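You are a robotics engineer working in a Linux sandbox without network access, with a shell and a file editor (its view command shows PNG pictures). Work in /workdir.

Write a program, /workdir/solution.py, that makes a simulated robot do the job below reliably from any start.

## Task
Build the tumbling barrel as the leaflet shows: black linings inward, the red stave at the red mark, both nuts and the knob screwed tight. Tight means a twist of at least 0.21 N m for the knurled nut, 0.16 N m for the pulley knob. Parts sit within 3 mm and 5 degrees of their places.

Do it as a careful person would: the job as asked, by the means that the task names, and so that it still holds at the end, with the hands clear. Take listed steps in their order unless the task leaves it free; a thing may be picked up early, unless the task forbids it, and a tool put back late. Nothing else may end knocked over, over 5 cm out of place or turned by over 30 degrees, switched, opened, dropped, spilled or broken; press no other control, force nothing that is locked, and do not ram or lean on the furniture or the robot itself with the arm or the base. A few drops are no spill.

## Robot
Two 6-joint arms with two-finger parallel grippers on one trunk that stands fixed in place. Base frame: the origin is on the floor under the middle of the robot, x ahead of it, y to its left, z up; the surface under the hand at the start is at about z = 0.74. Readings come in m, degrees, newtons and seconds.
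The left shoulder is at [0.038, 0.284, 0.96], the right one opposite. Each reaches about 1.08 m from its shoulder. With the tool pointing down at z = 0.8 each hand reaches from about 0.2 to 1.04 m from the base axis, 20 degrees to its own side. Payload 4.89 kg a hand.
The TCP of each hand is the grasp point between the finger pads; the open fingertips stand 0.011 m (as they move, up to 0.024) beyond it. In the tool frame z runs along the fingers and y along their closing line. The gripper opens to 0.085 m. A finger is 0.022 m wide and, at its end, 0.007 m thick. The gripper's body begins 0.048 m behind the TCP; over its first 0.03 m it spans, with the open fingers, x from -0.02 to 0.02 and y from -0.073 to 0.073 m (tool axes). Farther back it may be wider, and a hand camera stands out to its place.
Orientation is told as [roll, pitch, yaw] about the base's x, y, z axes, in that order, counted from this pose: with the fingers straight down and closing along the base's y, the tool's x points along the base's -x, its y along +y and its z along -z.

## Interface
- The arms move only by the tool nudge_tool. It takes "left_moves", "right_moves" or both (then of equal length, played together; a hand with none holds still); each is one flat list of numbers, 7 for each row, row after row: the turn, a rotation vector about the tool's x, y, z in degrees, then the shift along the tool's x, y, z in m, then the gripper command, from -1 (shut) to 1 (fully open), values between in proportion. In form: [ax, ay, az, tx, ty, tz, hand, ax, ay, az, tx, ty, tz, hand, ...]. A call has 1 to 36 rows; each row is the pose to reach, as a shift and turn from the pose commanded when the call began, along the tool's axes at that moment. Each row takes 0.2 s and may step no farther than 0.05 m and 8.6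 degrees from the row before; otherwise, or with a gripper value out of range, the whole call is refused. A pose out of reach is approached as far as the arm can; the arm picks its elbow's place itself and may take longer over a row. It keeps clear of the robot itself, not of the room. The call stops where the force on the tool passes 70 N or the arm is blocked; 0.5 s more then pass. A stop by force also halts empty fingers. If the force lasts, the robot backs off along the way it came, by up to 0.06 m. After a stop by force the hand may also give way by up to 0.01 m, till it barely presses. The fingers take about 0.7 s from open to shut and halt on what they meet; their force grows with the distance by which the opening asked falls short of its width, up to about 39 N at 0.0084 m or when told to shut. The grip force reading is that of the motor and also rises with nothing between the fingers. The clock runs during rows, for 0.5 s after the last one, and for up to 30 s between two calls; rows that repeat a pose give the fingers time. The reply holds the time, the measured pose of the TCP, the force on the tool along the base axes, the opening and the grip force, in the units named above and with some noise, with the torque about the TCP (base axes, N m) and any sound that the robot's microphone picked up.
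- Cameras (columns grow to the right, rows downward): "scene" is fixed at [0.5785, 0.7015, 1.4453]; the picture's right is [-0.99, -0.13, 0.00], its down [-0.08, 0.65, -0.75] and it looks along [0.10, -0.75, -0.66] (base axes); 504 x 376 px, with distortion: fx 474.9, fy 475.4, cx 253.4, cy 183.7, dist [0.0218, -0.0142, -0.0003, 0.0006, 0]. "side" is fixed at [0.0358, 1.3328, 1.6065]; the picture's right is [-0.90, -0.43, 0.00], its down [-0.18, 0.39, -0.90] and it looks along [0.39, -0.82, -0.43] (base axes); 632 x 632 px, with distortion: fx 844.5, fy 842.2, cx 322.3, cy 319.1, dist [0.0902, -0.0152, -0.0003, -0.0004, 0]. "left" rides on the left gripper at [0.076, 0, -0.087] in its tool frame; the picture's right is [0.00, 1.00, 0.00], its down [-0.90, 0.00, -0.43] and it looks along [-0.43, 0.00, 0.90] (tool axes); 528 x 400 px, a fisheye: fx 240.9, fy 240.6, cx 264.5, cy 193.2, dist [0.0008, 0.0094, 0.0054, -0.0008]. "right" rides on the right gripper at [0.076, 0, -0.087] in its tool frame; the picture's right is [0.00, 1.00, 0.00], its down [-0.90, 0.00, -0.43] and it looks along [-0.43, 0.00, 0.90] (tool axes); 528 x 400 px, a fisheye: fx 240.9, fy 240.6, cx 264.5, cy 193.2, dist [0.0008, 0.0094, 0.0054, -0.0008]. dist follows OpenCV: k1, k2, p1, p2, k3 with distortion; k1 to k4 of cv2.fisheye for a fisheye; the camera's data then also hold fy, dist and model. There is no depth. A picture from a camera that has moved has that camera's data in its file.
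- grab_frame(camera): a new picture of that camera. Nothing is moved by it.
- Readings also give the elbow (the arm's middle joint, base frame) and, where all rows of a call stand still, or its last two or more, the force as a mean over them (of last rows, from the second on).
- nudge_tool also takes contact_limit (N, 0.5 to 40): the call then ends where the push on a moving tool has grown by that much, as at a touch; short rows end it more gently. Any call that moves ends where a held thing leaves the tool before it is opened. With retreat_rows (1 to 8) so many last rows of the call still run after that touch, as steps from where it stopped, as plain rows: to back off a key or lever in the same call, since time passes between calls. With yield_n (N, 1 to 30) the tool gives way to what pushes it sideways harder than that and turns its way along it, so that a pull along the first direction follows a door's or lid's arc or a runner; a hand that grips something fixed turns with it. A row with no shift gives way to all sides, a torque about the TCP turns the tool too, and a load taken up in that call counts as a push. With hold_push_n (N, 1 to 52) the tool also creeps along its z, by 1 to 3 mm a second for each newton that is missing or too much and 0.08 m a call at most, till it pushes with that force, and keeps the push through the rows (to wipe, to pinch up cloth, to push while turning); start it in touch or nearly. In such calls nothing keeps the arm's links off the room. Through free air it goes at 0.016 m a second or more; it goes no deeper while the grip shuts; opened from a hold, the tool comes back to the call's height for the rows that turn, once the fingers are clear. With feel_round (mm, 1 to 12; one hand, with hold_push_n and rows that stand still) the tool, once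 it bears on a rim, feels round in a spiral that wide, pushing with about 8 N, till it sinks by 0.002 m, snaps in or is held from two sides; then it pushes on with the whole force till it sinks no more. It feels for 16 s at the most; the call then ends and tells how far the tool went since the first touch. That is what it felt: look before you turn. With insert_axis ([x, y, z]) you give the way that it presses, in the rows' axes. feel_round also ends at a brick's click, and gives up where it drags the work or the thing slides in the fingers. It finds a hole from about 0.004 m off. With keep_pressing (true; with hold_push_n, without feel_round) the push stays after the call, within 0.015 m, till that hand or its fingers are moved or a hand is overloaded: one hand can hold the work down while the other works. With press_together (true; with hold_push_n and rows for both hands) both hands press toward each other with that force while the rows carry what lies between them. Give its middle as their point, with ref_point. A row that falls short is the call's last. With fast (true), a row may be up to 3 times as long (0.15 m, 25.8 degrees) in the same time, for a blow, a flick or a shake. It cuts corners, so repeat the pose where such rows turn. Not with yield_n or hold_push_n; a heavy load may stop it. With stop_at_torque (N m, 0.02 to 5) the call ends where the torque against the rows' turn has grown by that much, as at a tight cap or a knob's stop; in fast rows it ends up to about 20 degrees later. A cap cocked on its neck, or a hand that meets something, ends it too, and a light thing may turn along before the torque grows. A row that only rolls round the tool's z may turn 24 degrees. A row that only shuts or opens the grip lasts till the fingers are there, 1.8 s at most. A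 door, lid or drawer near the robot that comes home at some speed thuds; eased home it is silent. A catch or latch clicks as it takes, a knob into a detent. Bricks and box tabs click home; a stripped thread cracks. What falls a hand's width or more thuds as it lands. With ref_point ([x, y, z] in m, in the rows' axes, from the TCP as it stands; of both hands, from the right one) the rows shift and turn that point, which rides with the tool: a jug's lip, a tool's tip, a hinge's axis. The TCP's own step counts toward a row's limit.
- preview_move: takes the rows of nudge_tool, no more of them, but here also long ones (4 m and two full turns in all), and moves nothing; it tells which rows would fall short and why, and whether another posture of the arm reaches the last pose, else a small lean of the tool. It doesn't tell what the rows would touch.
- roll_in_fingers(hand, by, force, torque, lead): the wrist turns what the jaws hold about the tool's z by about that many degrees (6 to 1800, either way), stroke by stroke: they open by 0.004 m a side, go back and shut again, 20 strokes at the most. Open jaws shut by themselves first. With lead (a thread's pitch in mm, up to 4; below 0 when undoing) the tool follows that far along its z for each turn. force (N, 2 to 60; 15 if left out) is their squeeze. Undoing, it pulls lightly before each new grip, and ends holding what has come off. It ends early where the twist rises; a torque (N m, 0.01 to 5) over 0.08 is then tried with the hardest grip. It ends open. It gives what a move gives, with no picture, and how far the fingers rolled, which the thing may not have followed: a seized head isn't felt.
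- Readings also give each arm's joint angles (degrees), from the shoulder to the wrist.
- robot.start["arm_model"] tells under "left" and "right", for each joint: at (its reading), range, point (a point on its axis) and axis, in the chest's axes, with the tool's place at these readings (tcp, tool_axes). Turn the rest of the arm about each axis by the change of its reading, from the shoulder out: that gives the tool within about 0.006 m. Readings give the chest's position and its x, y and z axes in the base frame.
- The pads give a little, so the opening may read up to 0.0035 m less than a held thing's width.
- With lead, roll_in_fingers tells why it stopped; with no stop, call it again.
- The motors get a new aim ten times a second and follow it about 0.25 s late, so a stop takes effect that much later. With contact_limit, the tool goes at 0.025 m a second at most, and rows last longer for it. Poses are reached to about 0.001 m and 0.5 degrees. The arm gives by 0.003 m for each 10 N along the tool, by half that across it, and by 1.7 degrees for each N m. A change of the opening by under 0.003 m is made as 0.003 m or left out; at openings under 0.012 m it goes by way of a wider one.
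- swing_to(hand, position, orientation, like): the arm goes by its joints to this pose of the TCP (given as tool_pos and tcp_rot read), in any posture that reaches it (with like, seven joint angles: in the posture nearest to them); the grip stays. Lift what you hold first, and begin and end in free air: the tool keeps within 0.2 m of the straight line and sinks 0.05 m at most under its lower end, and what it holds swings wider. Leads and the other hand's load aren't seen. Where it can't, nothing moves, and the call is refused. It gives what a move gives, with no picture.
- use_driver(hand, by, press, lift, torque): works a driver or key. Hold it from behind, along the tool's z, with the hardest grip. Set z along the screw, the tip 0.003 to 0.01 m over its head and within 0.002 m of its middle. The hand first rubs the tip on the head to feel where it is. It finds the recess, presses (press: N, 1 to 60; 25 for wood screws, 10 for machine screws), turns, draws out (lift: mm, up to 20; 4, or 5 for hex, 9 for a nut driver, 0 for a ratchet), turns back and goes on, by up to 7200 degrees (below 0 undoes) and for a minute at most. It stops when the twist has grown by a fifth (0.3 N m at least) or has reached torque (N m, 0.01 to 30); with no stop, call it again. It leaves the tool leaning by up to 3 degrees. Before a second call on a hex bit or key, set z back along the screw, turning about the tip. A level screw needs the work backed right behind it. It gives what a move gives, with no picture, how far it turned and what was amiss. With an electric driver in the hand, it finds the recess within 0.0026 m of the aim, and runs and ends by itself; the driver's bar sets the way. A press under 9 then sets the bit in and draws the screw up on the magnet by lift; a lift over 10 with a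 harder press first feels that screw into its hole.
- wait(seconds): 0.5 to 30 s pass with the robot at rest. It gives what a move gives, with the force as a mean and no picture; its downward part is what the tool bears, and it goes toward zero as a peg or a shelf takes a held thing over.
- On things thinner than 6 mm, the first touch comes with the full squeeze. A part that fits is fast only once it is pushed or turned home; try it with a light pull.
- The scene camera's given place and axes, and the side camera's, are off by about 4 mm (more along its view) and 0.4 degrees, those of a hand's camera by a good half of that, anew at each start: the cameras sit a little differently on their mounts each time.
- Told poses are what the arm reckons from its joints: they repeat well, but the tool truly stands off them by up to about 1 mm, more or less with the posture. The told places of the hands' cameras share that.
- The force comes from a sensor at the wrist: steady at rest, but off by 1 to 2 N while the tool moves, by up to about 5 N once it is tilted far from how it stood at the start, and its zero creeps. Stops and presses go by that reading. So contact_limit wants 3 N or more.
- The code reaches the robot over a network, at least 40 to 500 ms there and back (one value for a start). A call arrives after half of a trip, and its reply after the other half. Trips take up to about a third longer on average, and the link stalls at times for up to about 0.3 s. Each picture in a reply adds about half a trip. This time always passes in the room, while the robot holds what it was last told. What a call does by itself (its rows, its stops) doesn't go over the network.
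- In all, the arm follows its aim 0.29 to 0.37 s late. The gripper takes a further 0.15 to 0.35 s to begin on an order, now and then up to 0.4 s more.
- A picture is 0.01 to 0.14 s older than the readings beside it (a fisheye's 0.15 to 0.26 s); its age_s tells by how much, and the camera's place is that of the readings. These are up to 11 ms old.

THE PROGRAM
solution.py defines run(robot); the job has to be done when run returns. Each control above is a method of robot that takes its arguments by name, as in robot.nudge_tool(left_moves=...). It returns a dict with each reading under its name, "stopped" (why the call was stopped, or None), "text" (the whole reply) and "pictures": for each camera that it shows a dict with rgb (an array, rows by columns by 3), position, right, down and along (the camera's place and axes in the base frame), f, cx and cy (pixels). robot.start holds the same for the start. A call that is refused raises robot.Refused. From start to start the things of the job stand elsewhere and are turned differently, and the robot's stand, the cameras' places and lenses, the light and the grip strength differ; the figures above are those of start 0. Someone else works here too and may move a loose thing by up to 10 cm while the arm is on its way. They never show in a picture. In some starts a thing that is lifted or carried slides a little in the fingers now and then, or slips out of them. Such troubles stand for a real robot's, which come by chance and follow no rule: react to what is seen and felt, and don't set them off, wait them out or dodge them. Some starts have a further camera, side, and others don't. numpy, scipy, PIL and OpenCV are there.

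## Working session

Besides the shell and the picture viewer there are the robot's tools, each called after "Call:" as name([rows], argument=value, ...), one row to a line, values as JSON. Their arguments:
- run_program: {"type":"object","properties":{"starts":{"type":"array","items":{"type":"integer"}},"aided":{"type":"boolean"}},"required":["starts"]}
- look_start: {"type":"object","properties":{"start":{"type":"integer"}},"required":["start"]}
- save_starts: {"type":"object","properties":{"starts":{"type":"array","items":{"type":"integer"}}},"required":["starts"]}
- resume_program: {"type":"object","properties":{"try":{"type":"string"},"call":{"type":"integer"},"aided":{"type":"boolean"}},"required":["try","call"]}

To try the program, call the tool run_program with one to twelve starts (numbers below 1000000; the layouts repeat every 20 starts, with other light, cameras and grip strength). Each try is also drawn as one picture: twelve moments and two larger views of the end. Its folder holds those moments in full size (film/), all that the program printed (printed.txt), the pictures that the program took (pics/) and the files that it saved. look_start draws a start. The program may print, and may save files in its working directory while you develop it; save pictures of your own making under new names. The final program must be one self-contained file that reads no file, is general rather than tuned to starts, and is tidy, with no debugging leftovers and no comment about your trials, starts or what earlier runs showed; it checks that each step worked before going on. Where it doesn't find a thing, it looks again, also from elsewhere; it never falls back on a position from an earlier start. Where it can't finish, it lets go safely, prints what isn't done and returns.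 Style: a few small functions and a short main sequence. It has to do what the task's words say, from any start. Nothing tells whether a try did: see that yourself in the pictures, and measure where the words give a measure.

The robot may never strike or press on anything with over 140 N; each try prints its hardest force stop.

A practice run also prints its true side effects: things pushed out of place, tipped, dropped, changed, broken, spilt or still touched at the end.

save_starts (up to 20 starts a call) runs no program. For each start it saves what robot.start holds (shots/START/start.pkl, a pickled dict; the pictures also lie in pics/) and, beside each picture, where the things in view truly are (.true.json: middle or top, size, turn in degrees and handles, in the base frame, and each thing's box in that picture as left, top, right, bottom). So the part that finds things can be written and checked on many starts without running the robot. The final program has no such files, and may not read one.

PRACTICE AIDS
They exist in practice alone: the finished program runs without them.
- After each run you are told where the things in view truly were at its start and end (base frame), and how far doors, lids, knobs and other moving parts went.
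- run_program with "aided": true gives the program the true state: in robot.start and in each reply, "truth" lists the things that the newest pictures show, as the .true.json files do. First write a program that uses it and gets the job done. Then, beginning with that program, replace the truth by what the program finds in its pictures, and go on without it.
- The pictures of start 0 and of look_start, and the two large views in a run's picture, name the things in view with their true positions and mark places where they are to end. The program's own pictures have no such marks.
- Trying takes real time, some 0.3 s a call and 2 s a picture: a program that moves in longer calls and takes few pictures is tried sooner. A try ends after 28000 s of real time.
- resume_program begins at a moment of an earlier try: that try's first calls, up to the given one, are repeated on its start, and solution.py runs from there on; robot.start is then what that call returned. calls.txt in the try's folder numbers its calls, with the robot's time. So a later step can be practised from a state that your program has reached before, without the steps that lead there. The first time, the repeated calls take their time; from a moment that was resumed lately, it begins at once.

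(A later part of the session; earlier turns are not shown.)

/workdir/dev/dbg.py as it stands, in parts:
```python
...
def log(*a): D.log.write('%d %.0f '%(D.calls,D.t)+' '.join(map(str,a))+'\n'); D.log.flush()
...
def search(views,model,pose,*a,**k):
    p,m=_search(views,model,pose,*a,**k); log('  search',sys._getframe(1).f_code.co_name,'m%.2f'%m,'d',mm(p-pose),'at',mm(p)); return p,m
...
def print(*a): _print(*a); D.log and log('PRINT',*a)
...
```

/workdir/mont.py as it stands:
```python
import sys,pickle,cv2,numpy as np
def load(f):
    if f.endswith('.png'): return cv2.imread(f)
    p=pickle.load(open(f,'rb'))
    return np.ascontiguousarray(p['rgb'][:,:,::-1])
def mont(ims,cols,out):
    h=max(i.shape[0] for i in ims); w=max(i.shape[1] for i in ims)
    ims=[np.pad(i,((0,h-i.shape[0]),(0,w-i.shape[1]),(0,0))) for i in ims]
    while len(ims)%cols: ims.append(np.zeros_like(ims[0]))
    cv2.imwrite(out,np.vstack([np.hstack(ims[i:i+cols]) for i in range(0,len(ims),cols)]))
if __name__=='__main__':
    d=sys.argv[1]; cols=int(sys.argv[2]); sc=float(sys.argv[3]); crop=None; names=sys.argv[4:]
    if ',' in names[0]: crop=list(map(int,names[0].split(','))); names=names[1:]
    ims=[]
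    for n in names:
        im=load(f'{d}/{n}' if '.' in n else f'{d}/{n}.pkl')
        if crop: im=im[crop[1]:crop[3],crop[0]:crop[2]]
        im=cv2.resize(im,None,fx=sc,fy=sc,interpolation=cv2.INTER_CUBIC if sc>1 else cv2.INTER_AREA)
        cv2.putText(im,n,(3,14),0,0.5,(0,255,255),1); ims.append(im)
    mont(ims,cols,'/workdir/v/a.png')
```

```bash
cd /workdir && cat dev/p6_steps.py dev/dbg.py mk.sh lg.sh
```

```text
# ---------------------------------------------------------------- the steps

def bring_foot_near(left, right, bench):
    """Slides the foot to where both hands can work over it, if it stands too far away."""
    def reach(places):
        return np.maximum(apart(places, left.base), apart(places, right.base))

    measure_barrel(right, bench, calibrate=True)
    while reach(bench.foot) > 0.795:
        steps = np.arange(-0.2, 0.2, 0.005)
        goals = bench.foot[:3] + np.stack(np.meshgrid(steps, steps, [0.0]), -1).reshape(-1, 3)
        goals = goals[(reach(goals) < 0.785) & (goals[:, 0] > bench.front + 0.105)]
        ways = np.linspace(bench.foot[:3], goals, 6)[1:]
        large = [block for block in bench.blocks(bench.foot) if block.radius > 0.09 or any(block.half)]
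        room = np.min([gap_to(block, ways) for block in large], (0, 1)) - 0.1
        crowd = sum(apart(ways, pose).min(0) < 0.15 for part, pose in bench.loose if part is not PLATE)
        best = np.argmax(10 * np.minimum(room, 0.03) - apart(goals, bench.foot) - 0.03 * crowd)
        in_the_way = [item for item in bench.loose if item[0] is not PLATE and apart(ways[:, best], item[1]).min() < 0.15]
        for part, pose in in_the_way:
            pick_up(right, bench, part, pose)
            set_aside(right, bench, [Block(pose_at(place, TABLE), 0.1, 0.1) for place in ways[:, best]])
        if in_the_way:
            measure_barrel(right, bench)
        slide_foot(right, bench, goals[best])
        measure_barrel(right, bench, calibrate=True)


def slide_foot(arm, bench, goal):
    """Slides the foot over the table, with one finger in its groove and one on its rim."""
    grips = [compose(bench.foot, pose_at(0.085 * heading(angle), 0.0465, angle + side))
             for angle in (-112.5, -67.5, 67.5, 112.5) for side in (-90, 90)]
    shift = pose_at(goal[:2] - bench.foot[:2], 0)
    ahead = [grip for grip in grips if (grip - bench.foot) @ shift > 0]
    grip, room = best_of(arm, bench, ahead, 0.037, bench.foot)
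    arm.opening = 0.037
    arm.travel(grip + 0.03 * UP)
    if barrel_has_moved(bench, look(arm)) or arm.feel(grip, step=0.004, limit=8) or abs(arm.grip(0) - 0.0305) > 0.003:
        raise Trouble("the fingers missed the foot's rim")
    arm.go(grip + shift, step=0.01)
    bench.foot = bench.foot + shift
    let_go(arm, 0.0065)


def set_post(arm, bench, kind, seat):
    """Moves a bar or stave from the holder to its seat. A stave comes in from outside, between its neighbours."""
    if arm.load is None:
        draw_post(arm, bench, *bench.stock[0], seat)
    target = line_up(arm, bench, seat, 1.04)
    mouth = target + (FOOT_TOP - GROOVE_FLOOR + 0.004) * UP
    outside = pose_at(0.004 * heading(bearing(target - bench.foot)), 0) * (kind is STAVE)
    arm.go(arm.within_reach(mouth + outside + 0.144 * UP), mouth + outside + 0.125 * UP)
    if arm.feel(mouth + outside, step=0.005, limit=8):
        raise Trouble(f"something is in the way of the {kind.name}")
    arm.go(mouth)
    press_home(arm, target, 0.003)
    bench.built.append((kind, seat))
    let_go(arm)


def put_on(arm, bench, part, seat):
    """Fetches a part and lowers it over the rods or the shaft. A nut or knob is run down most of its thread."""
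    mouth = SHAFT_TOP if part is PULLEY or part is KNOB else ROD_TOP
    thread = 6 * PITCH * (part is NUT or part is KNOB)
    if part is PLATE:
        measure_barrel(arm, bench)
    fetch(arm, bench, part)
    target = line_up(arm, bench, seat, 1.0, 150 * (thread > 0))
    arm.go(target + (mouth + 0.006 - seat[2]) * UP)
    arm.settle()
    press_home(arm, target + thread * UP)
    arm.load = None
    bench.wanted.remove(part)
    bench.built.append((part, seat))
    if thread:
        run_down(arm, part)
    let_go(arm)


def screw_home(arm, bench, part, seat, twist, beyond):
    """Takes hold of a nut or knob on its thread and tightens it."""
    for _ in range(2):
        grasp = grasp_at(part, compose(bench.foot, seat), 0, 0) + seat[2] * UP
        grasp[5] = arm.swing(grasp) + 155
        arm.opening = part.width + 0.014
        arm.travel(arm.within_reach(grasp + 0.08 * UP), 0.99)
        if not barrel_has_moved(bench, look(arm)):
            break
        measure_barrel(arm, bench)
    arm.go(grasp + 0.03 * UP)
    arm.settle()
    if arm.feel(grasp, step=0.005, limit=8) or abs(arm.grip(0) - part.width) > 0.003:
        raise Trouble(f"the fingers missed the {part.name}")
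    tighten(arm, part, twist, beyond)
    let_go(arm)


def turn_to_posts(left, right, bench):
    park(right)
    left.opening = 0.085
    measure_barrel(left, bench, calibrate=True)
    measure_rack(left, bench)
    read_staves(left, bench)


def plan(left, right, bench):
    """The job as a list of steps: what each is called, the arm that does it, the seat that it fills and the call."""
    def fit_part(part, seat):
        return f"the {part.name}", right, seat, lambda: put_on(right, bench, part, seat)

    def fit_post(kind, seat):
        return f"a {kind.name}", left, seat, lambda: set_post(left, bench, kind, seat)

    def turn_tight(part, seat, twist, beyond=0):
        return f"tightening the {part.name}", right, None, lambda: screw_home(right, bench, part, seat, twist, beyond)

    rods = (-ROD_SPAN, ROD_SPAN)
    nuts, knob = [pose_at((x, 0), NUT_SEAT) for x in rods], pose_at((0, 0), KNOB_SEAT)
    return [
        ("finding the parts", right, None, lambda: survey(left, right, bench)),
        ("bringing the foot within reach", right, None, lambda: bring_foot_near(left, right, bench)),
        ("finding the staves", left, None, lambda: turn_to_posts(left, right, bench)),
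        *[fit_post(BAR, pose_at((x, 0), GROOVE_FLOOR, 90)) for x in (-SOCKET_SPAN, SOCKET_SPAN)],
        *[fit_post(STAVE, pose_at(STAVE_RING * heading(a), GROOVE_FLOOR, a + 180)) for a in MARK + 45 * np.arange(8)],
        ("clearing the left hand", left, None, lambda: park(left)),
        fit_part(PLATE, pose_at((0, 0), PLATE_SEAT)),
        *[fit_part(SPACER, pose_at((x, 0), SPACER_SEAT)) for x in rods],
        *[fit_part(NUT, seat) for seat in nuts],
        # By turns, since a nut that is tight on one side alone tips the top plate.
        *[turn_tight(NUT, seat, 0.11) for seat in nuts],
        *[turn_tight(NUT, seat, 0.245, 60) for seat in nuts + nuts[:1]],
        fit_part(PULLEY, pose_at((0, 0), PULLEY_SEAT)),
        fit_part(KNOB, knob),
        *[turn_tight(KNOB, knob, 0.2, 30)] * 2,
        ("clearing the right hand", right, None, lambda: park(right))]


def get_clear(arm, bench):
    """Lifts the hand clear after a step that went wrong, and puts aside any small part that it holds."""
    arm.play([arm.aim] * 3)
    if arm.load is not None and abs(arm.width - arm.load[0].width) > 0.003:
        arm.load = None
    if arm.load is None and arm.opening < arm.width + 0.003:
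        arm.grip(arm.width + 0.012)
    arm.go(arm.within_reach(arm.aim + 0.03 * UP), step=0.01)
    arm.travel(arm.within_reach(pose_at(arm.aim, 1.05, arm.aim[5])), 1.05)
    if arm.load is not None and isinstance(arm.load[0], Part):
        set_aside(arm, bench)


def recover(arm, bench):
    """Gets the hand clear and looks at things anew."""
    get_clear(arm, bench)
    if arm.load is None:
        arm.opening = 0.085
    else:
        measure_post(arm, bench)
    measure_barrel(arm, bench)
    if arm.side == "left" and arm.load is None and bench.stock:
        measure_rack(arm, bench)


def carry_out(step, bench):
    """Does a step, trying again where it goes wrong. Returns whether it is done."""
    name, arm, seat, action = step
    for bench.attempt in range(7):
        try:
            if bench.attempt and bench.foot is not None:
                recover(arm, bench)
            if not bench.has(seat):
                action()
            return True
        except (Trouble, arm.robot.Refused) as trouble:
            print(f"Trouble with {name}: {trouble}.")
    return False


def give_up(arm, bench):
    """Puts down what the hand holds and takes it out of the way."""
    for action in (lambda: get_clear(arm, bench), lambda: arm.load and set_aside(arm, bench), lambda: park(arm)):
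        try:
            action()
        except (Trouble, arm.robot.Refused) as trouble:
            print(f"Trouble with clearing the hand: {trouble}.")


def run(robot):
    left, right, bench = Arm(robot, "left"), Arm(robot, "right"), Bench()
    steps = plan(left, right, bench)
    for index, step in enumerate(steps):
        if not carry_out(step, bench):
            give_up(step[1], bench)
            print(f"Not done: {', '.join(name for name, *_ in steps[index:])}.")
            return
    print("The barrel is built.")


# ---- development only
import pickle, time, sys, io, traceback
np.set_printoptions(suppress=True,precision=4,linewidth=170)
KINDS={k.name:k for k in (FOOT,PLATE,RACK,SPACER,NUT,PULLEY,KNOB,STAVE,BAR)}
class D: log=None; views=[]; calls=0; t=0; truth=None; bench=None; step=''; states={}; arms=None
def mm(p): return '[%.1f %.1f %.1f|%.1f %.1f %.1f]'%(*(np.asarray(p[:3])*1000),*p[3:6])
def log(*a): D.log.write('%d %.0f '%(D.calls,D.t)+' '.join(map(str,a))+'\n'); D.log.flush()
def freeze(x):
    if isinstance(x,(Part,Post)): return ('KIND',x.name)
    if isinstance(x,(list,tuple)): return type(x)(freeze(y) for y in x)
    if isinstance(x,dict): return {k:freeze(v) for k,v in x.items()}
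    return x.copy() if isinstance(x,np.ndarray) else x
def thaw(x):
    if isinstance(x,tuple) and len(x)==2 and isinstance(x[0],str) and x[0]=='KIND': return KINDS[x[1]]
    if isinstance(x,(list,tuple)): return type(x)(thaw(y) for y in x)
    if isinstance(x,dict): return {k:thaw(v) for k,v in x.items()}
    return x
class Spy:
    def __init__(s,r): s.r=r; s.start=r.start; s.Refused=r.Refused
    def __getattr__(s,n):
        f=getattr(s.r,n)
        def g(**k):
            r=D.last=f(**k); D.calls+=1; D.t=r.get('t',D.t)
            if 'truth' in r and n=='grab_frame': T=r['truth']; D.truth=T['things'] if isinstance(T,dict) else T
            if r.get('stopped') and 'changed by as much' not in r['stopped'] and 'torque grew' not in r['stopped']: log('   STOP',r['stopped'][:200])
            snd={k:v for k,v in r.items() if 'sound' in k or 'hear' in k}
            for line in r.get('text','').split('\n'):
                if any(w in line for w in ('sound','hear','thud','click','crack')): log('   SOUND',line[:150])
            return r
        return g
_look=look
def look(arm):
    v=_look(arm); who=sys._getframe(1).f_code.co_name; b=D.bench
    lens={k:x for k,x in v.lens.items() if k!='rgb'}
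    D.views.append(dict(n=len(D.views),call=D.calls,t=D.t,who=who,step=D.step,side=arm.side,pose=arm.pose,width=arm.width,err=arm.camera_error,tint=arm.tint,lens=lens,
        png=cv2.imencode('.png',v.lens['rgb'])[1].tobytes(),load=freeze(arm.load),truth=D.truth,bench=freeze({k:x for k,x in b.__dict__.items() if k not in('ever_bare','to_tall')})))
    s=''
    if arm.load is not None and D.truth:
        kind,held=arm.load; h={'top plate':.072,'knob':.02}.get(kind.name,kind.height)
        c=to_world(compose(arm.pose,held),[0,0,h/2]); key={'pulley':'belt'}.get(kind.name,kind.name)
        T=[t for t in D.truth if key in t['name'] and 'holder' not in t['name']]
        if T:
            t=min(T,key=lambda t:np.linalg.norm(t['centre']-c)); s='held truth off %s tilt %s'%((((t['centre']-c)@spin(arm.pose))*1000).round(1),t['tilt'])
    log(' look',len(D.views)-1,who,mm(arm.pose),s); return v
_fit=fit
def fit(views,model,pose,*a,**k):
    p,m=_fit(views,model,pose,*a,**k); who=sys._getframe(1).f_code.co_name
    if who!='<genexpr>': log('  fit',who,'m%.2f'%m,'d',mm(p-pose),'' if not k.get('calibrate') else 'cam '+mm(views[0].arm.camera_error)+' at '+mm(p))
    return p,m
_search=search
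def search(views,model,pose,*a,**k):
    p,m=_search(views,model,pose,*a,**k); log('  search',sys._getframe(1).f_code.co_name,'m%.2f'%m,'d',mm(p-pose),'at',mm(p)); return p,m
_feel=Arm.feel
def feel(s,pose,*a,**k):
    r=_feel(s,pose,*a,**k); log('  feel',sys._getframe(1).f_code.co_name,mm(s.pose-pose),'F',s.force,'w',s.width); return r
Arm.feel=feel
_play=Arm.play
def play(s,poses,**k):
    r=_play(s,poses,**k); who=sys._getframe(1).f_code.co_name
    if who=='roll_down': log('   turn yaw %.0f z %.1f T %.2f%s F'%(s.pose[5],s.pose[2]*1000,s.twist,'!' if r else ''),s.force,s.width)
    if who=='grip' and s.opening==0: log('  grip',s.width,'F',s.force,D.last[s.side+'_gripper_force'])
    return r
Arm.play=play
def traced(name):
    f=globals()[name]
    def g(*a,**k):
        try: r=f(*a,**k)
        except Trouble as e: log('  TROUBLE in',name,e); raise
        log('  '+name,'->',mm(r) if isinstance(r,np.ndarray) and len(r)==6 else r); return r
    globals()[name]=g
for _n in ('plan_grasp','free_spot','slide_foot','recover','read_staves'): traced(_n)
_read_loose=Bench.read_loose
def read_loose(s,v): _read_loose(s,v); log('  loose',*[k.name+str((p[:2]*1000).round()) for k,p in s.loose])
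Bench.read_loose=read_loose
_print=print
def print(*a): _print(*a); D.log and log('PRINT',*a)
_rs=read_staves
def read_staves(arm,b): _rs(arm,b); log('  staves',[(round(s[0]*1000),round(s[1]*1000),round(s[5])) for k,s in b.stock[2:]])
_carry=carry_out
def carry_out(step,bench):
    i=D.index=D.index+1
    if i<RESUME[1]: return True
    if i>STOP_AFTER: raise KeyboardInterrupt
    D.bench=bench; D.step='%d %s'%(i,step[0]); log('STEP',D.step)
    D.states[i]=freeze(dict(calls=D.calls,bench=bench.__dict__,arms=[{k:v for k,v in a.__dict__.items() if k!='robot'} for a in D.arms]))
    return _carry(step,bench)
_plan=plan
def plan(left,right,bench):
    D.arms=left,right; steps=_plan(left,right,bench)
    if RESUME[0]:
        st=thaw(pickle.load(open('/workdir/runs/%s/dev.pkl'%RESUME[0],'rb'))['states'][RESUME[1]]); D.calls=st['calls']
        bench.__dict__.update(st['bench'])
        for a,d in zip(D.arms,st['arms']): a.__dict__.update(d)
    return steps
_run=run
def run(robot):
    D.log=open('log.txt','w'); D.views=[]; D.states={}; D.calls=0; D.index=-1; D.truth=None
    try: _run(Spy(robot))
    except KeyboardInterrupt: print('dev stop')
    except Exception: print(traceback.format_exc()[-900:])
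    finally: pickle.dump(dict(views=D.views,states=D.states),open('dev.pkl','wb')); print('calls',D.calls,'t',D.t,'views',len(D.views))
#!/bin/bash
# mk.sh [resume_dir step] [stop_after]
cd /workdir
( cat dev/p[0-9]_*.py dev/dbg.py; echo "RESUME=(${1:+\"$1\"}${1:-None} ,${2:-0})" | sed 's/"\([^"]*\)"[^ ]* /"\1"/'; echo "STOP_AFTER=${3:-99}" ) > solution.py
tail -2 solution.py; python3 -m pyflakes solution.py 2>/dev/null | grep -v redefinition; python3 -c "import solution"
if [ -n "$1" ]; then python3 -c "
import pickle;print('call',pickle.load(open('runs/$1/dev.pkl','rb'))['states'][$2]['calls'])"; fi
#!/bin/bash
# lg.sh run first_step last_step
awk -v a=$2 -v b=$3 '/STEP/{s=$4} s>=a&&s<=b' /workdir/runs/$1/log.txt | grep -v "changed by as much" | sed 's/  */ /g;s/-0\.0\b/0/g;s/\b0\.0\b/0/g' | cut -c1-${4:-140}
```

```bash
cd /workdir && ls runs | tail -30; cat runs/022_start19/printed.txt | tail -30; ./lg.sh 022_start19 8 12 170 | tail -130
```

```text
011_start11
012_start11
013_start11
014_start11
015_start11
016_start11
017_start11
018_start2
019_start0
019_start1
019_start4
019_start5
019_start7
019_start9
020_start3
020_start6
020_start8
021_start3
022_start0
022_start10
022_start11
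022_start12
022_start13
022_start14
022_start15
022_start16
022_start17
022_start18
022_start19
022_start6
Trouble with bringing the foot within reach: the fingers missed the spacer.
Trouble with bringing the foot within reach: something is in the way to the spacer.
Trouble with a stave: the stave has slid in the fingers.
Trouble with a stave: the stave has slid in the fingers.
Trouble with a stave: the stave has slid in the fingers.
Trouble with a stave: the stave has slipped out of the fingers.
Trouble with a stave: the stave has slipped out of the fingers.
Traceback (most recent call last):
  File "solution.py", line 1271, in run
    try: _run(Spy(robot))
         ~~~~^^^^^^^^^^^^
  File "solution.py", line 1167, in run
    if not carry_out(step, bench):
           ~~~~~~~~~^^^^^^^^^^^^^
  File "solution.py", line 1259, in carry_out
    return _carry(step,bench)
  File "solution.py", line 1147, in carry_out
    action()
    ~~~~~~^^
  File "solution.py", line 1088, in <lambda>
    return f"a {kind.name}", left, seat, lambda: set_post(left, bench, kind, seat)
                                                 ~~~~~~~~^^^^^^^^^^^^^^^^^^^^^^^^^
  File "solution.py", line 1024, in set_post
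    draw_post(arm, bench, *bench.stock[0], seat)
                           ~~~~~~~~~~~^^^
IndexError: list index out of range

calls 366 t 653.6 views 69
218 399 STEP 8 a stave
223 405 look 42 draw_post [826.3 276.3 927.8|0.3 0.1 92.4] 
223 405 fit draw_post m0.44 d [0.1 0.2 0|0 0 -0.4] 
225 409 feel close_on [-0.2 -0.4 -0.3|0.3 0.1 -0.3] F [ 0. -1. 0.4] w 0.0336
226 410 grip 0.0099 F [ 0.1 -1. 0.3] 41.3
232 418 look 43 line_up [662.4 25.5 1039.4|0 0 61.9] held truth off [-0.2 -0.8 -4.4] tilt 0
232 418 fit has_slid m0.80 d [-3.9 0 0|0 0 0] 
232 418 PRINT Trouble with a stave: the stave has slid in the fingers.
235 423 free_spot -> [ 0.6423 -0.1649 0.74 ]
238 427 look 44 measure_post [642.2 -164.8 920.0|0 0 61.9] held truth off [ 0.2 -0.8 -11. ] tilt 0
238 427 fit measure_post m0.73 d [-4.0 0 4.9|0 0 0] 
241 435 look 45 measure_barrel [736.6 30.6 1049.9|0.1 0.3 -117.9] held truth off [ 3.4 0.5 -15.8] tilt 0
244 439 look 46 measure_barrel [684.4 17.0 1049.4|-0.1 0 -33.0] held truth off [ 4.3 0.5 -15.3] tilt 0
247 445 look 47 measure_barrel [693.1 -36.4 1049.6|0.1 0 52.2] held truth off [ 4.1 0.2 -15.5] tilt 0
247 445 fit measure_barrel m0.95 d [-0.1 -0.6 0|0 0 0.4] 
247 445 recover -> None
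250 448 look 48 line_up [664.3 27.9 1039.6|0.1 0 61.9] held truth off [ 3.8 0.2 -15.5] tilt 0
250 448 fit has_slid m1.00 d [8.9 0 0|0 0 0] 
250 448 PRINT Trouble with a stave: the stave has slid in the fingers.
253 452 free_spot -> [ 0.6439 -0.1724 0.74 ]
256 456 look 49 measure_post [643.4 -172.0 919.8|0 0.1 61.9] held truth off [ 4.2 -0.7 -15.7] tilt 0
256 456 fit measure_post m0.82 d [1.4 0 -6.0|0 0 0] 
259 464 look 50 measure_barrel [736.9 30.2 1049.6|0 0.1 -117.8] held truth off [ 1.7 -0.2 -9.4] tilt 0
262 469 look 51 measure_barrel [684.1 16.5 1050.1|-0.1 0.1 -33.0] held truth off [ 2.2 0.5 -9.9] tilt 0
265 474 look 52 measure_barrel [693.3 -36.7 1049.6|0.2 0.1 51.8] held truth off [ 2.8 0.4 -9.5] tilt 0
265 474 fit measure_barrel m0.95 d [0.2 0 0|0 0 -0.3] 
265 474 recover -> None
268 477 look 53 line_up [663.8 26.6 1039.8|0 0.1 61.8] held truth off [ 2.1 -0.6 -9.6] tilt 0
268 477 fit has_slid m1.00 d [-6.8 0 0|0 0 0] 
268 477 PRINT Trouble with a stave: the stave has slid in the fingers.
271 482 free_spot -> [ 0.6436 -0.1733 0.74 ]
272 484 STOP stopped in row 10 (left hand): the held thing left the tool; the commanded pose is now the measured one
272 484 SOUND heard: thud
272 484 TROUBLE in recover the stave has slipped out of the fingers
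272 484 PRINT Trouble with a stave: the stave has slipped out of the fingers.
279 498 look 54 measure_barrel [736.5 30.4 1050.5|0 0.1 -117.9] 
282 503 look 55 measure_barrel [684.7 16.6 1050.2|-0.1 -0.2 -33.0] 
285 508 look 56 measure_barrel [693.4 -36.9 1050.1|0.1 -0.1 52.1] 
285 508 fit measure_barrel m0.91 d [0 0 0|0 0 -0.1] 
288 512 look 57 measure_rack [853.2 235.4 1020.3|0.2 0 -0.1] 
288 512 fit measure_rack m0.62 d [0.2 -0.2 0|0 0 -0.2] 
288 512 recover -> None
291 518 look 58 draw_post [780.6 194.1 927.9|0.1 0.2 92.5] 
291 518 fit draw_post m0.65 d [0 0.4 0|0 0 0.1] 
293 521 feel close_on [0.1 0.4 0|0.1 0 0] F [-0.1 -0.9 0.4] w 0.0344
294 523 grip 0.0099 F [ 0.1 -1. 0.7] 40.8
296 526 STOP stopped in row 5 (left hand): the held thing left the tool; the commanded pose is now the measured one
296 526 PRINT Trouble with a stave: the stave has slipped out of the fingers.
303 540 look 59 measure_barrel [737.1 30.2 1049.9|-0.1 -0.2 -117.6] 
306 545 look 60 measure_barrel [684.7 16.6 1049.6|-0.1 0.1 -32.8] 
309 550 look 61 measure_barrel [693.8 -36.4 1050.3|0.1 0 51.9] 
309 550 fit measure_barrel m0.89 d [-0.1 0.2 0|0 0 0.1] 
314 556 look 62 measure_rack [853.9 234.7 1019.9|-0.1 0.1 0.1] 
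314 556 fit measure_rack m0.58 d [0.3 0.2 0|0 0 0] 
314 556 recover -> None
317 562 look 63 draw_post [881.0 198.0 927.4|-0.1 0 92.6] 
317 562 fit draw_post m0.59 d [0.1 1.8 0|0 0 -0.3] 
319 566 feel close_on [0.2 -0.7 0.3|-0.1 0 0.1] F [ 0.1 -0.2 0.9] w 0.0344
320 567 grip 0.0099 F [ 0. -0.3 0.9] 41.3
324 573 look 64 line_up [662.8 24.0 1040.1|0 0.1 62.1] held truth off [ 1.4 -0.7 -0.1] tilt 0
324 573 fit barrel_has_moved m0.89 d [-0.4 0.8 0|0 0 0.5] 
326 580 feel set_post [0.7 -1.0 -0.3|0 0.1 0.2] F [-0.1 -0.2 0. ] w 0.0099
328 585 feel press_home [0.2 -0.5 4.3|0 0.1 0.2] F [-0.4 -0.2 0.2] w 0.0099
330 588 STEP 9 a stave
333 594 look 65 draw_post [727.7 271.8 927.9|-0.2 -0.1 -87.4] 
333 594 fit draw_post m0.53 d [-0.1 0.5 0|0 0 0.2] 
335 597 feel close_on [0.9 -0.3 0|-0.2 -0.1 0.1] F [-0.1 -0.4 0.8] w 0.0336
336 599 grip 0.0099 F [-0.3 -0.5 1. ] 40.7
340 605 look 66 line_up [657.2 -23.6 1039.7|0.1 -0.1 -73.4] held truth off [ 0.7 0.5 -0.7] tilt 0
340 605 fit has_slid m1.00 d [0.4 0 0|0 0 0] 
340 605 fit barrel_has_moved m0.90 d [0.2 0.1 0|0 0 -0.5] 
342 612 feel set_post [0.3 0.1 -0.9|0.1 -0.1 -0.3] F [ 0.2 0. -0.2] w 0.0099
344 617 feel press_home [0.1 -0.6 4.2|0 -0.1 -0.3] F [ 1. -0.1 0.9] w 0.0099
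346 619 STEP 10 a stave
351 626 look 67 draw_post [777.7 274.0 928.3|-0.1 -0.1 -87.3] 
351 626 fit draw_post m0.48 d [0.1 0.3 0|0 0 0.5] 
353 629 feel close_on [-0.4 -0.1 -0.4|-0.1 -0.1 0.2] F [ 0.4 -0.3 1.3] w 0.0336
354 631 grip 0.0099 F [ 0.5 -0.3 1.2] 40.9
360 639 look 68 line_up [688.4 -60.4 1039.7|0 0 -27.9] held truth off [ 0.8 -0.2 0.3] tilt 0
360 639 fit has_slid m1.00 d [1.0 0 0|0 0 0] 
360 639 fit barrel_has_moved m0.91 d [0.5 0.4 0|0 0 -0.2] 
362 646 feel set_post [0.7 -0.7 0.2|0 0 0.2] F [ 0.2 -0.1 -0.3] w 0.0099
364 651 feel press_home [-0.1 -0.5 3.9|0 -0.1 0.2] F [ 0.7 -0.7 1. ] w 0.0099
366 654 STEP 11 a stave
366 654 PRINT Traceback (most recent call last):
 File "solution.py", line 1271, in run
 try: _run(Spy(robot))
 ~~~~^^^^^^^^^^^^
 File "solution.py", line 1167, in run
 if not carry_out(step, bench):
 ~~~~~~~~~^^^^^^^^^^^^^
 File "solution.py", line 1259, in carry_out
 return _carry(step,bench)
 File "solution.py", line 1147, in carry_out
 action()
 ~~~~~~^^
 File "solution.py", line 1088, in <lambda>
 return f"a {kind.name}", left, seat, lambda: set_post(left, bench, kind, seat)
 ~~~~~~~~^^^^^^^^^^^^^^^^^^^^^^^^^
 File "solution.py", line 1024, in set_post
 draw_post(arm, bench, *bench.stock[0], seat)
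 ~~~~~~~~~~~^^^
IndexError: list index out of range

366 654 PRINT calls 366 t 653.6 views 69
```

```bash
cd /workdir && cat runs/022_start0/printed.txt | tail -30; ./lg.sh 022_start0 9 12 170 | tail -100; cat off.py
```

```text
Trouble with a stave: the stave has slid in the fingers.
Trouble with a stave: the stave has slid in the fingers.
Trouble with a stave: something is in the way of the stave.
Trouble with a stave: something is in the way of the stave.
Trouble with a stave: the stave has slipped out of the fingers.
Trouble with a stave: the stave does not go home.
Traceback (most recent call last):
  File "solution.py", line 1271, in run
    try: _run(Spy(robot))
         ~~~~^^^^^^^^^^^^
  File "solution.py", line 1167, in run
    if not carry_out(step, bench):
           ~~~~~~~~~^^^^^^^^^^^^^
  File "solution.py", line 1259, in carry_out
    return _carry(step,bench)
  File "solution.py", line 1147, in carry_out
    action()
    ~~~~~~^^
  File "solution.py", line 1088, in <lambda>
    return f"a {kind.name}", left, seat, lambda: set_post(left, bench, kind, seat)
                                                 ~~~~~~~~^^^^^^^^^^^^^^^^^^^^^^^^^
  File "solution.py", line 1024, in set_post
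    draw_post(arm, bench, *bench.stock[0], seat)
                           ~~~~~~~~~~~^^^
IndexError: list index out of range

calls 393 t 757.7 views 66
339 645 STEP 9 a stave
342 653 look 60 draw_post [832.4 190.7 928.2|0.2 0.1 102.5] 
342 653 fit draw_post m0.60 d [0 2.0 0|0 0 -0.2] 
344 657 feel close_on [0 0 0.3|0.2 0.2 0.1] F [ 0.5 -0.1 0.3] w 0.0341
345 659 grip 0.0099 F [ 0.6 -0.2 0.4] 39.1
349 668 look 61 line_up [778.2 15.5 1040.2|0.2 -0.1 -67.0] held truth off [-0.4 -0.2 -0.2] tilt 0
349 668 fit has_slid m1.00 d [0.1 0 0|0 0 0] 
349 668 fit barrel_has_moved m0.92 d [-0.1 0.2 0|0 0 0] 
351 675 feel set_post [-0.4 -0.1 0.2|0.2 -0.1 0] F [ 0.1 0.3 -0.4] w 0.0099
353 680 feel press_home [-0.3 -0.2 4.3|0.2 -0.1 0] F [0.7 0.3 0.1] w 0.0099
355 683 STEP 10 a stave
360 692 look 62 draw_post [669.2 236.3 928.0|-0.2 0 102.1] 
360 692 fit draw_post m0.62 d [-0.2 -0.6 0|0 0 0.2] 
362 696 feel close_on [0.2 -0.5 0.5|-0.2 0 -0.3] F [ 0. -0.1 -0.2] w 0.0337
363 698 grip 0.0099 F [ 0.2 0.1 -0.1] 39.0
367 705 look 63 line_up [744.1 49.7 1039.8|0.1 0.3 -21.9] held truth off [0.1 0.2 0.2] tilt 0
367 705 fit has_slid m1.00 d [-0.2 0 0|0 0 0] 
367 705 fit barrel_has_moved m0.89 d [-0.1 0.3 0|0 0 -0.2] 
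369 713 feel set_post [-0.3 -0.8 0.3|0.1 0.3 0.1] F [ 0.1 0.1 -0.5] w 0.0099
371 718 feel press_home [0.1 -0.7 4.3|0.1 0.3 0.2] F [0.7 0. 0.2] w 0.0099
373 720 STEP 11 a stave
378 728 look 64 draw_post [717.4 247.9 928.0|-0.2 -0.1 102.1] 
378 728 fit draw_post m0.69 d [0 -0.3 0|0 0 0.4] 
380 732 feel close_on [0.2 0.7 0.5|-0.2 -0.1 -0.3] F [ 0.1 -0.2 0.2] w 0.0341
381 734 grip 0.0099 F [0.2 0.1 0.2] 38.7
387 743 look 65 line_up [696.3 49.6 1040.3|0.1 -0.2 23.1] held truth off [-0.3 0.5 -0.3] tilt 0
387 743 fit has_slid m1.00 d [-1.0 0 0|0 0 0] 
387 743 fit barrel_has_moved m0.90 d [0.1 -0.1 0|0 0 -0.1] 
389 750 feel set_post [0.4 0.4 0.3|0 -0.1 0.1] F [ 0.7 0.3 -0.3] w 0.0099
391 755 feel press_home [1.1 0.6 4.4|-0.1 0 0.1] F [ 0.4 -0.4 0.7] w 0.0099
393 758 STEP 12 a stave
393 758 PRINT Traceback (most recent call last):
 File "solution.py", line 1271, in run
 try: _run(Spy(robot))
 ~~~~^^^^^^^^^^^^
 File "solution.py", line 1167, in run
 if not carry_out(step, bench):
 ~~~~~~~~~^^^^^^^^^^^^^
 File "solution.py", line 1259, in carry_out
 return _carry(step,bench)
 File "solution.py", line 1147, in carry_out
 action()
 ~~~~~~^^
 File "solution.py", line 1088, in <lambda>
 return f"a {kind.name}", left, seat, lambda: set_post(left, bench, kind, seat)
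 ~~~~~~~~^^^^^^^^^^^^^^^^^^^^^^^^^
 File "solution.py", line 1024, in set_post
 draw_post(arm, bench, *bench.stock[0], seat)
 ~~~~~~~~~~~^^^
IndexError: list index out of range

393 758 PRINT calls 393 t 757.7 views 66
"""offline access to saved views"""
import pickle,glob,sys,os,numpy as np,cv2
from mont import mont
np.set_printoptions(suppress=True,precision=4,linewidth=170)
src=''.join(open(f).read() for f in sorted(glob.glob('/workdir/dev/p[0-9]_*.py')))
exec(compile(src,'sol','exec'),globals())
class FA:
    def __init__(s,err=None,tint=None,side='left'): s.camera_error=np.zeros(6) if err is None else np.array(err,float); s.tint=tint; s.side=side
def start_view(i,side,arm=None):
    s=pickle.load(open(f'/workdir/shots/{i}/start.pkl','rb')); a=arm or FA(side=side)
    a.pose=pose_at(s[side+'_tool_pos'],s[side+'_tool_pos'][2]); a.width=0.085
    return View(a,s['pictures'][side])
def load_view(f,arm=None):
    p=pickle.load(open(f if f.endswith('.pkl') else f+'.pkl','rb'))
    if 'pictures' in p:
        p=list(p['pictures'].values())[0]; C=np.stack([p['right'],p['down'],p['along']],1); R=C@CAMERA_AXES.T; p['tool']=(p['position']-R@CAMERA_PLACE,R)
    if arm is None: arm=FA(p['err'],p['tint'],p['side'])
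    arm.pose=p['pose'] if 'pose' in p else pose_of(p['tool'][0],p['tool'][1]@TOOL_DOWN)
    arm.width=p.get('width',p.get('reading',{}).get(arm.side+'_grip_width',0.085))
    return View(arm,p)
def overlay(v,model,pose,sc=4,pad=12,size=None,dots=True):
    im=np.ascontiguousarray(v.lens['rgb'][:,:,::-1]).copy(); im[~v.clear]=im[~v.clear]*0.8+(40,0,40)
    rows,px,ac,ct=find_edges(v,model,pose,1.5,v.arm.camera_error)
    uv=v.project(to_world(pose,model[:,:3]))
    lo=np.clip(uv.min(0)-pad,0,[520,390]).astype(int); hi=np.clip(uv.max(0)+pad,10,[528,400]).astype(int)
    if size: sc=size/max(hi-lo)
    im=cv2.resize(im[lo[1]:hi[1],lo[0]:hi[0]],None,fx=sc,fy=sc,interpolation=cv2.INTER_CUBIC)
    if dots:
      for r,q,a,c in zip(rows,px,ac,ct):
        ok=abs((uv[r]-q)@a)<0.7 and c>0.012
        cv2.circle(im,tuple(((uv[r]-lo+0.5)*sc*8).astype(int)),10,(0,255,0) if ok else (0,0,255),-1,cv2.LINE_AA,3)
    return im
def groups(views,parts,pose):
    """mean outward miss of each edge group in mm"""
    out=[]
    for m in parts:
        d=[];cs=[]
        for v in views:
            rows,px,ac,ct=find_edges(v,m,pose,2,v.arm.camera_error)
            P=to_world(pose,m[rows,:3]); n=np.cross(m[rows,3:6],[0,0,1])@spin(pose).T
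            k=np.sum((v.project(P+1e-3*n)-v.project(P))*ac,1)
            d+=list((np.sum((px-v.project(P))*ac,1)/k)[ct>0.012]); cs+=list(ct)
        out.append('%.2f±%.2f(c%.2f)'%(np.median(d),np.median(np.abs(d-np.median(d))),np.median(cs)) if d else '-')
    return ' '.join(out)
def back(v,px,z):
    r=least_squares(lambda p:v.project(np.array([p[0],p[1],z]))-px,v.camera()[0][:2]+0.01); return r.x
KINDS={k.name:k for k in (FOOT,PLATE,RACK,SPACER,NUT,PULLEY,KNOB,STAVE,BAR)}
def thaw(x):
    if isinstance(x,tuple) and len(x)==2 and isinstance(x[0],str) and x[0]=='KIND': return KINDS[x[1]]
    if isinstance(x,(list,tuple)): return type(x)(thaw(y) for y in x)
    if isinstance(x,dict): return {k:thaw(v) for k,v in x.items()}
    return x
def records(run): return pickle.load(open(glob.glob(f'/workdir/runs/{run}*/dev.pkl')[0],'rb'))['views']
def revive(r):
    a=FA(r['err'],r['tint'],r['side']); a.pose=r['pose']; a.width=r['width']; a.load=thaw(r['load'])
    v=View(a,dict(r['lens'],rgb=cv2.imdecode(np.frombuffer(r['png'],np.uint8),1)))
    b=Bench(); b.__dict__.update(thaw(r['bench'])); return v,b
def true_of(r,name,near):
    T=[t for t in r['truth'] or [] if name in t['name'] and 'holder' not in t['name']]
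    return min(T,key=lambda t:apart(t['centre'],near)) if T else None
def label(im,s): cv2.putText(im,str(s),(3,14),0,0.5,(0,255,255),1); return im
def mm(p): return '[%.1f %.1f %.1f|%.1f %.1f %.1f]'%(*(np.asarray(p[:3])*1000),*p[3:6])
_records=records
def records(run):
    """with the right camera's first calibration throughout (the later one was spoilt in run 019)"""
    R=_records(run)
    if run.startswith('019') or run.startswith('018'):
        good=next((r['err'] for r in R if r['side']=='right' and r['err'].any()),None)
        for r in R:
            if r['side']=='right' and r['err'].any(): r['err']=good
    return R
def truth_off(r,v):
    kind,held=v.arm.load
    hh={'top plate':.072,'knob':.02}.get(kind.name,kind.height)
    c=to_world(compose(v.pose,held),[0,0,hh/2]); t=true_of(r,{'pulley':'belt'}.get(kind.name,kind.name),c)
    off=((t['centre']-c)@spin(v.pose))*1000 if t else np.full(3,np.nan)
    if np.abs(off).max()>10: off[:]=np.nan
    return off
RUNS=sorted(os.path.basename(os.path.dirname(f)) for f in glob.glob('/workdir/runs/*/dev.pkl') if os.path.basename(os.path.dirname(f))>='018')
```

```bash
cd /workdir && ./lg.sh 022_start0 3 8 170 | head -120; grep -n "stave\|Stave" runs/022_start0/calls.txt | head -3; sed -n '225,275p' runs/022_start0/calls.txt | cut -c1-200
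```

```text
85 156 STEP 3 a lifter bar
90 165 look 22 draw_post [688.1 306.7 916.1|0.2 -0.1 -77.3] 
90 165 fit draw_post m0.65 d [0 0.1 0|0 0 0.2] 
92 169 feel close_on [-0.3 -0.2 0.5|0.2 -0.1 0.1] F [ 0. -0.4 0. ] w 0.0341
93 170 grip 0.0121 F [ 0.2 -0.2 0.2] 38.8
97 176 look 23 line_up [719.6 21.2 1039.8|-0.1 0.2 -89.7] held truth off [ 0.1 -0.4 -0.8] tilt 0
97 176 fit has_slid m1.00 d [0.1 0 0|0 0 0] 
97 176 fit barrel_has_moved m1.00 d [-0.4 0.5 0|0 0 0.3] 
99 184 feel set_post [0.6 -0.4 0.1|0 -0.1 -0.1] F [ 0.2 -0.6 -0.2] w 0.0121
101 189 feel press_home [0.4 0 4.4|0 -0.1 -0.1] F [-0.1 -0.4 0.3] w 0.0121
103 192 STEP 4 a lifter bar
108 198 look 24 draw_post [766.6 324.4 915.8|-0.1 0 -77.3] 
108 198 fit draw_post m0.45 d [-0.4 0.2 0|0 0 -0.1] 
110 202 feel close_on [0.3 -0.4 -0.6|0 0 0.1] F [ 0.2 -0.2 -0.1] w 0.0337
111 204 grip 0.0121 F [ 0.3 -0.5 0. ] 38.9
115 210 look 25 line_up [721.0 -38.6 1039.9|0.1 0 -89.6] held truth off [-0.5 0. 0.1] tilt 0
115 210 fit has_slid m1.00 d [0.8 0 0|0 0 0] 
115 210 fit barrel_has_moved m1.00 d [0.1 0.4 0|0 0 0] 
117 218 feel set_post [0.7 -0.4 0|0.1 0 0] F [-0.3 -0.4 -0.1] w 0.0121
119 223 feel press_home [0.7 -0.5 3.4|0.1 0.1 0] F [-0.5 -0.3 5.4] w 0.0121
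121 226 STEP 5 a stave
124 230 look 26 draw_post [686.5 157.7 927.9|-0.2 0 -77.3] 
124 230 fit draw_post m0.45 d [0.2 0.5 0|0 0 0] 
126 234 feel close_on [0.4 -0.9 -0.1|-0.2 0 0.1] F [-0.2 -0.8 -0.3] w 0.0337
127 235 grip 0.0099 F [ 0.3 -0.9 0.1] 38.9
133 243 look 27 line_up [662.4 -33.9 1039.7|-0.2 0.1 -67.1] held truth off [-1.1 0.2 0.3] tilt 0
133 243 fit has_slid m1.00 d [-0.1 0 0|0 0 0] 
133 243 fit barrel_has_moved m0.88 d [-0.3 -0.4 0|0 0 -0.2] 
135 251 feel set_post [0 0.3 -0.5|-0.2 0.1 0] F [ 0.5 -0.8 -0.6] w 0.0099
137 256 feel press_home [0.2 -0.2 3.9|-0.2 0.1 0] F [ 0.5 -0.6 0.6] w 0.0099
139 258 STEP 6 a stave
144 265 look 28 draw_post [814.3 268.8 928.0|0.1 0 -77.1] 
144 265 fit draw_post m0.53 d [-0.1 0.6 0|0 0 0] 
146 269 feel close_on [-0.1 -0.1 0.1|0.1 0 0.3] F [ 0.5 -0.7 0.2] w 0.0341
147 270 grip 0.0099 F [ 0.4 -0.2 0.1] 38.6
153 279 look 29 line_up [696.7 -67.3 1040.0|0.1 -0.2 -22.4] held truth off [ 0.1 0.2 -0. ] tilt 0
153 279 fit has_slid m1.00 d [0.1 0 0|0 0 0] 
153 279 fit barrel_has_moved m0.92 d [0.2 0.3 0|0 0 0.1] 
155 286 feel set_post [0.4 -0.1 0.1|0.1 -0.2 -0.3] F [ 0.6 -0.7 -0.4] w 0.0099
157 291 feel press_home [0.4 -0.2 4.2|0.1 0 -0.3] F [ 0.4 -1. 0.2] w 0.0099
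159 294 STEP 7 a stave
164 300 look 30 draw_post [783.3 179.5 928.2|0.2 -0.1 -77.2] 
164 300 fit draw_post m0.51 d [0.1 0.6 0|0 0 0] 
166 304 feel close_on [0 0 0.4|0.2 -0.1 0.2] F [ 0.7 -0.3 0.5] w 0.0341
167 306 grip 0.0099 F [ 1.1 -0.5 0. ] 38.5
173 315 look 31 line_up [744.8 -67.4 1039.7|0.1 -0.2 22.9] held truth off [ 0.1 0.3 -0.7] tilt 0
173 315 fit has_slid m1.00 d [-0.1 0 0|0 0 0] 
173 315 fit barrel_has_moved m0.95 d [0.3 0 0|0 0 0.1] 
175 323 feel set_post [0.6 0.2 -0.4|0.1 -0.2 0] F [ 0.4 -0.5 -0.3] w 0.0099
177 328 feel press_home [0.4 -0.5 4.7|0.1 -0.2 0] F [ 0.6 -0.4 0.4] w 0.0099
179 330 STEP 8 a stave
184 337 look 32 draw_post [766.0 258.1 928.1|-0.1 0.1 102.5] 
184 337 fit draw_post m0.48 d [-0.1 0.2 0|0 0 -0.1] 
186 341 feel close_on [-0.1 0.1 0.6|-0.1 0.1 -0.1] F [ 0.7 -0.2 0.6] w 0.0341
187 343 grip 0.0099 F [ 0.7 -0.3 0.7] 38.7
191 353 look 33 line_up [777.8 -31.8 1040.5|0 0 -112.2] held truth off [ 0.1 0.3 -15.5] tilt 0
191 353 fit has_slid m0.20 d [4.6 0 0|0 0 0] 
191 353 PRINT Trouble with a stave: the stave has slid in the fingers.
194 358 free_spot -> [ 0.6019 -0.1577 0.74 ]
199 364 look 34 measure_post [602.2 -157.9 920.0|0 0 -112.2] held truth off [ 0.2 -0.1 -15. ] tilt 0
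199 364 fit measure_post m0.55 d [-2.5 0 -0.6|0 0 0] 
202 369 look 35 measure_barrel [739.6 26.1 1049.5|-0.1 0.3 -117.9] held truth off [ 1. 0.3 -15.5] tilt 0
207 376 look 36 measure_barrel [686.6 12.9 1049.3|-0.2 0.1 -33.3] held truth off [ 0.8 -0.3 -15.3] tilt 0
212 384 look 37 measure_barrel [695.3 -40.6 1049.7|0.1 0.1 52.1] held truth off [ 0.3 0.5 -15.7] tilt 0
212 384 fit measure_barrel m0.92 d [0.1 0.2 0|0 0 0.2] 
212 384 recover -> None
217 393 look 38 line_up [778.1 -31.4 1039.5|0.1 0.2 -112.0] held truth off [ 0.6 0.4 -15.5] tilt 0
217 393 fit has_slid m0.40 d [6.0 0 0|0 0 0] 
217 393 PRINT Trouble with a stave: the stave has slid in the fingers.
220 398 free_spot -> [ 0.6021 -0.1573 0.74 ]
225 405 look 39 measure_post [602.2 -156.5 919.7|0.1 0.2 -112.0] held truth off [ 0.5 0.3 -15.7] tilt 0
225 405 fit measure_post m0.55 d [-2.7 0 -0.6|0 0 0] 
230 412 look 40 measure_barrel [739.5 27.3 1049.3|0 -0.1 -118.4] held truth off [ 0.2 0.4 -15.3] tilt 0
235 419 look 41 measure_barrel [687.3 12.9 1049.9|0.1 -0.4 -32.9] held truth off [ 0.1 0.1 -14.9] tilt 1
238 424 look 42 measure_barrel [696.1 -40.2 1050.0|-0.1 -0.2 52.1] held truth off [ 0.7 -0.3 -15. ] tilt 0
238 424 fit measure_barrel m0.92 d [-0.1 0 0|0 0 -0.1] 
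238 424 recover -> None
243 434 look 43 line_up [778.3 -31.9 1039.5|-0.1 -0.1 -111.7] held truth off [ 1. -0. -15.5] tilt 0
243 434 fit has_slid m0.00 d [0 0 0|0 0 0] 
243 434 fit barrel_has_moved m0.97 d [0 0.6 0|0 0 0.1] 
245 441 feel set_post [0.8 0.1 11.3|-0.2 -0.2 0.3] F [ 0.8 -0.2 0.6] w 0.0099
245 441 PRINT Trouble with a stave: something is in the way of the stave.
248 446 free_spot -> [ 0.5997 -0.1512 0.74 ]
251 450 look 44 measure_post [599.2 -150.8 919.9|0.1 0.1 -111.7] held truth off [ 0.4 0. -14.9] tilt 0
251 450 fit measure_post m0.55 d [-2.9 0 -0.6|0 0 0] 
256 458 look 45 measure_barrel [739.2 26.5 1050.1|-0.1 0 -118.0] held truth off [ 0.4 -0.1 -15.1] tilt 0
259 463 look 46 measure_barrel [686.6 12.8 1050.1|-0.2 -0.1 -33.3] held truth off [ 0.5 -0.3 -15.1] tilt 0
262 468 look 47 measure_barrel [695.8 -40.5 1049.8|-0.3 0.1 51.9] held truth off [ 0.1 -0.3 -14.8] tilt 0
262 468 fit measure_barrel m0.93 d [0.2 -0.1 0|0 0 0] 
262 468 recover -> None
265 475 look 48 line_up [778.7 -32.8 1040.2|-0.1 0.1 -111.8] held truth off [ 0.3 -0.4 -15.2] tilt 0
265 475 fit barrel_has_moved m0.92 d [-0.1 0.3 0|0 0 0.1] 
267 482 feel set_post [0.5 -1.1 11.1|-0.1 0 -0.3] F [ 0.5 -0.5 0. ] w 0.0099
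267 482 PRINT Trouble with a stave: something is in the way of the stave.
270 488 free_spot -> [ 0.5997 -0.1525 0.74 ]
271 490 STOP stopped in row 7 (left hand): the held thing left the tool; the commanded pose is now the measured one
271 490 SOUND heard: thud
271 490 TROUBLE in recover the stave has slipped out of the fingers
271 490 PRINT Trouble with a stave: the stave has slipped out of the fingers.
272 491 SOUND heard: thud, thud
278 501 look 49 measure_barrel [738.9 26.7 1049.9|0 0 -117.9] 
281 506 look 50 measure_barrel [686.9 13.4 1050.4|0.1 -0.2 -33.1] 
284 511 look 51 measure_barrel [695.6 -39.6 1050.3|0.2 0 51.9] 
284 511 fit measure_barrel m0.90 d [0.1 0.1 0|0 0 0] 
287 515 look 52 measure_rack [800.6 213.8 1020.3|-0.1 0.2 0.3] 
287 515 fit measure_rack m0.67 d [0.2 0.3 0|0 0 -0.2] 
287 515 recover -> None
290 521 look 53 draw_post [734.8 169.2 928.6|0.1 0.1 102.6] 
290 521 fit draw_post m0.61 d [0.1 0.6 0|0 0 -0.1] 
292 525 feel close_on [-0.2 0.3 -0.4|0.1 0.1 0.1] F [ 0.2 0.1 -0.2] w 0.0341
293 527 grip 0.0099 F [0.1 0.1 0. ] 38.5
297 537 look 54 line_up [778.8 -32.0 1040.1|0.1 0.3 -111.8] held truth off [-1. 0.2 -5.1] tilt 0
297 537 fit barrel_has_moved m0.96 d [-0.4 0.6 0|0 0 -0.1] 
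299 544 feel set_post [-0.2 0.4 0.7|0.1 0.4 0.2] F [-0.6 -0.1 0.3] w 0.0099
301 548 feel press_home [0 0.3 9.3|0.1 0 0.2] F [0.7 0.1 0.1] w 0.0099
302 550 feel press_home [0 0 9.3|0 -0.1 0] F [0.2 0.1 0.5] w 0.0099
303 552 feel press_home [0 0 9.3|0 0 0] F [0.3 0.1 0.4] w 0.0099
305 570 feel press_home [0.4 -0.1 8.9|0 0.2 -0.5] F [ 1.4 -0.3 0.2] w 0.0099
307 589 feel press_home [0.8 0.4 7.7|0.1 0.1 0.1] F [ 3. -3. -1.1] w 0.0103
307 589 PRINT Trouble with a stave: the stave does not go home.
225 405.0 s grab_frame
226 408.2 s nudge_tool
227 409.4 s wait
228 410.5 s nudge_tool
229 411.8 s wait
230 412.0 s grab_frame
231 415.6 s nudge_tool
232 416.9 s wait
233 417.9 s nudge_tool
234 419.2 s wait
235 419.5 s grab_frame
236 423.1 s nudge_tool
237 424.4 s wait
238 424.7 s grab_frame
239 430.3 s nudge_tool
240 431.6 s wait
241 432.6 s nudge_tool
242 433.9 s wait
243 434.2 s grab_frame
244 435.6 s nudge_tool
245 441.4 s nudge_tool
246 442.9 s nudge_tool
247 444.5 s nudge_tool
248 446.4 s nudge_tool
249 449.2 s nudge_tool
250 450.5 s wait
251 450.8 s grab_frame
252 454.0 s nudge_tool
253 455.3 s wait
254 456.3 s nudge_tool
255 457.6 s wait
256 457.8 s grab_frame
257 461.4 s nudge_tool
258 462.7 s wait
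259 463.0 s grab_frame
260 466.6 s nudge_tool
261 467.9 s wait
262 468.1 s grab_frame
263 473.8 s nudge_tool
264 475.1 s wait
265 475.3 s grab_frame
266 476.8 s nudge_tool
267 482.5 s nudge_tool
268 483.9 s nudge_tool
269 485.6 s nudge_tool
270 487.5 s nudge_tool
271 489.6 s nudge_tool
272 491.1 s nudge_tool
273 492.7 s nudge_tool
274 494.4 s nudge_tool
275 495.8 s nudge_tool
```

```bash
cd /workdir && for d in runs/018* runs/019* runs/020* runs/021* runs/022*; do python3 - "$d" <<'E'
import sys,re
d=sys.argv[1]; ev=[]; step=''; n=0; last=None
for l in open(d+'/log.txt'):
    w=l.split()
    if len(w)>3 and w[2]=='STEP': step=w[3]; last=None
    if ' grip 0.0' in l: last=None; n+=1
    m=re.search(r'held truth off \[(.*?)\]',l)
    if m:
        v=[float(x) for x in m.group(1).split()]
        if max(map(abs,v))<25 and max(map(abs,v))>2.3 and (last is None or max(abs(a-b) for a,b in zip(v,last))>2.3): ev.append('s%s:(%.0f,%.0f,%.0f)'%(step,*v))
        last=v
    m=re.search(r'row (\d+).*left the tool',l)
    if m: ev.append('s%s:OUT(c%s r%s)'%(step,w[0],m.group(1)))
print(d[5:],'last step',step,' '.join(ev))
E
done
```

```text
018_start2 last step 26 
019_start0 last step 18 s18:OUT(c447 r8) s18:OUT(c447 r8)
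019_start1 last step 21 
019_start4 last step 21 s15:(-0,-0,3) s21:OUT(c928 r2)
019_start5 last step 21 
019_start7 last step 21 s12:(0,-1,-4) s17:OUT(c392 r3)
019_start9 last step 19 s16:(-3,-0,1)
020_start3 last step 27 s15:(-3,-0,0)
020_start6 last step 3 s3:(2,0,-2)
020_start8 last step 27 
021_start3 last step 23 
022_start0 last step 12 s8:(0,0,-16) s8:OUT(c271 r7) s8:(-1,0,-5)
022_start10 last step 12 s6:OUT(c104 r4) s6:(0,1,-4)
022_start11 last step 28 
022_start12 last step 28 
022_start13 last step 28 
022_start14 last step 28 
022_start15 last step 28 s10:OUT(c238 r3) s10:OUT(c261 r3) s12:(-0,-1,-3) s18:OUT(c510 r1) s24:OUT(c714 r14) s24:(0,-0,-5)
022_start16 last step 28 
022_start17 last step 28 
022_start18 last step 28 
022_start19 last step 11 s8:(-0,-1,-4) s8:(0,-1,-11) s8:(3,0,-16) s8:(2,-0,-9) s8:OUT(c272 r10) s8:OUT(c296 r5)
022_start6 last step 28 
```

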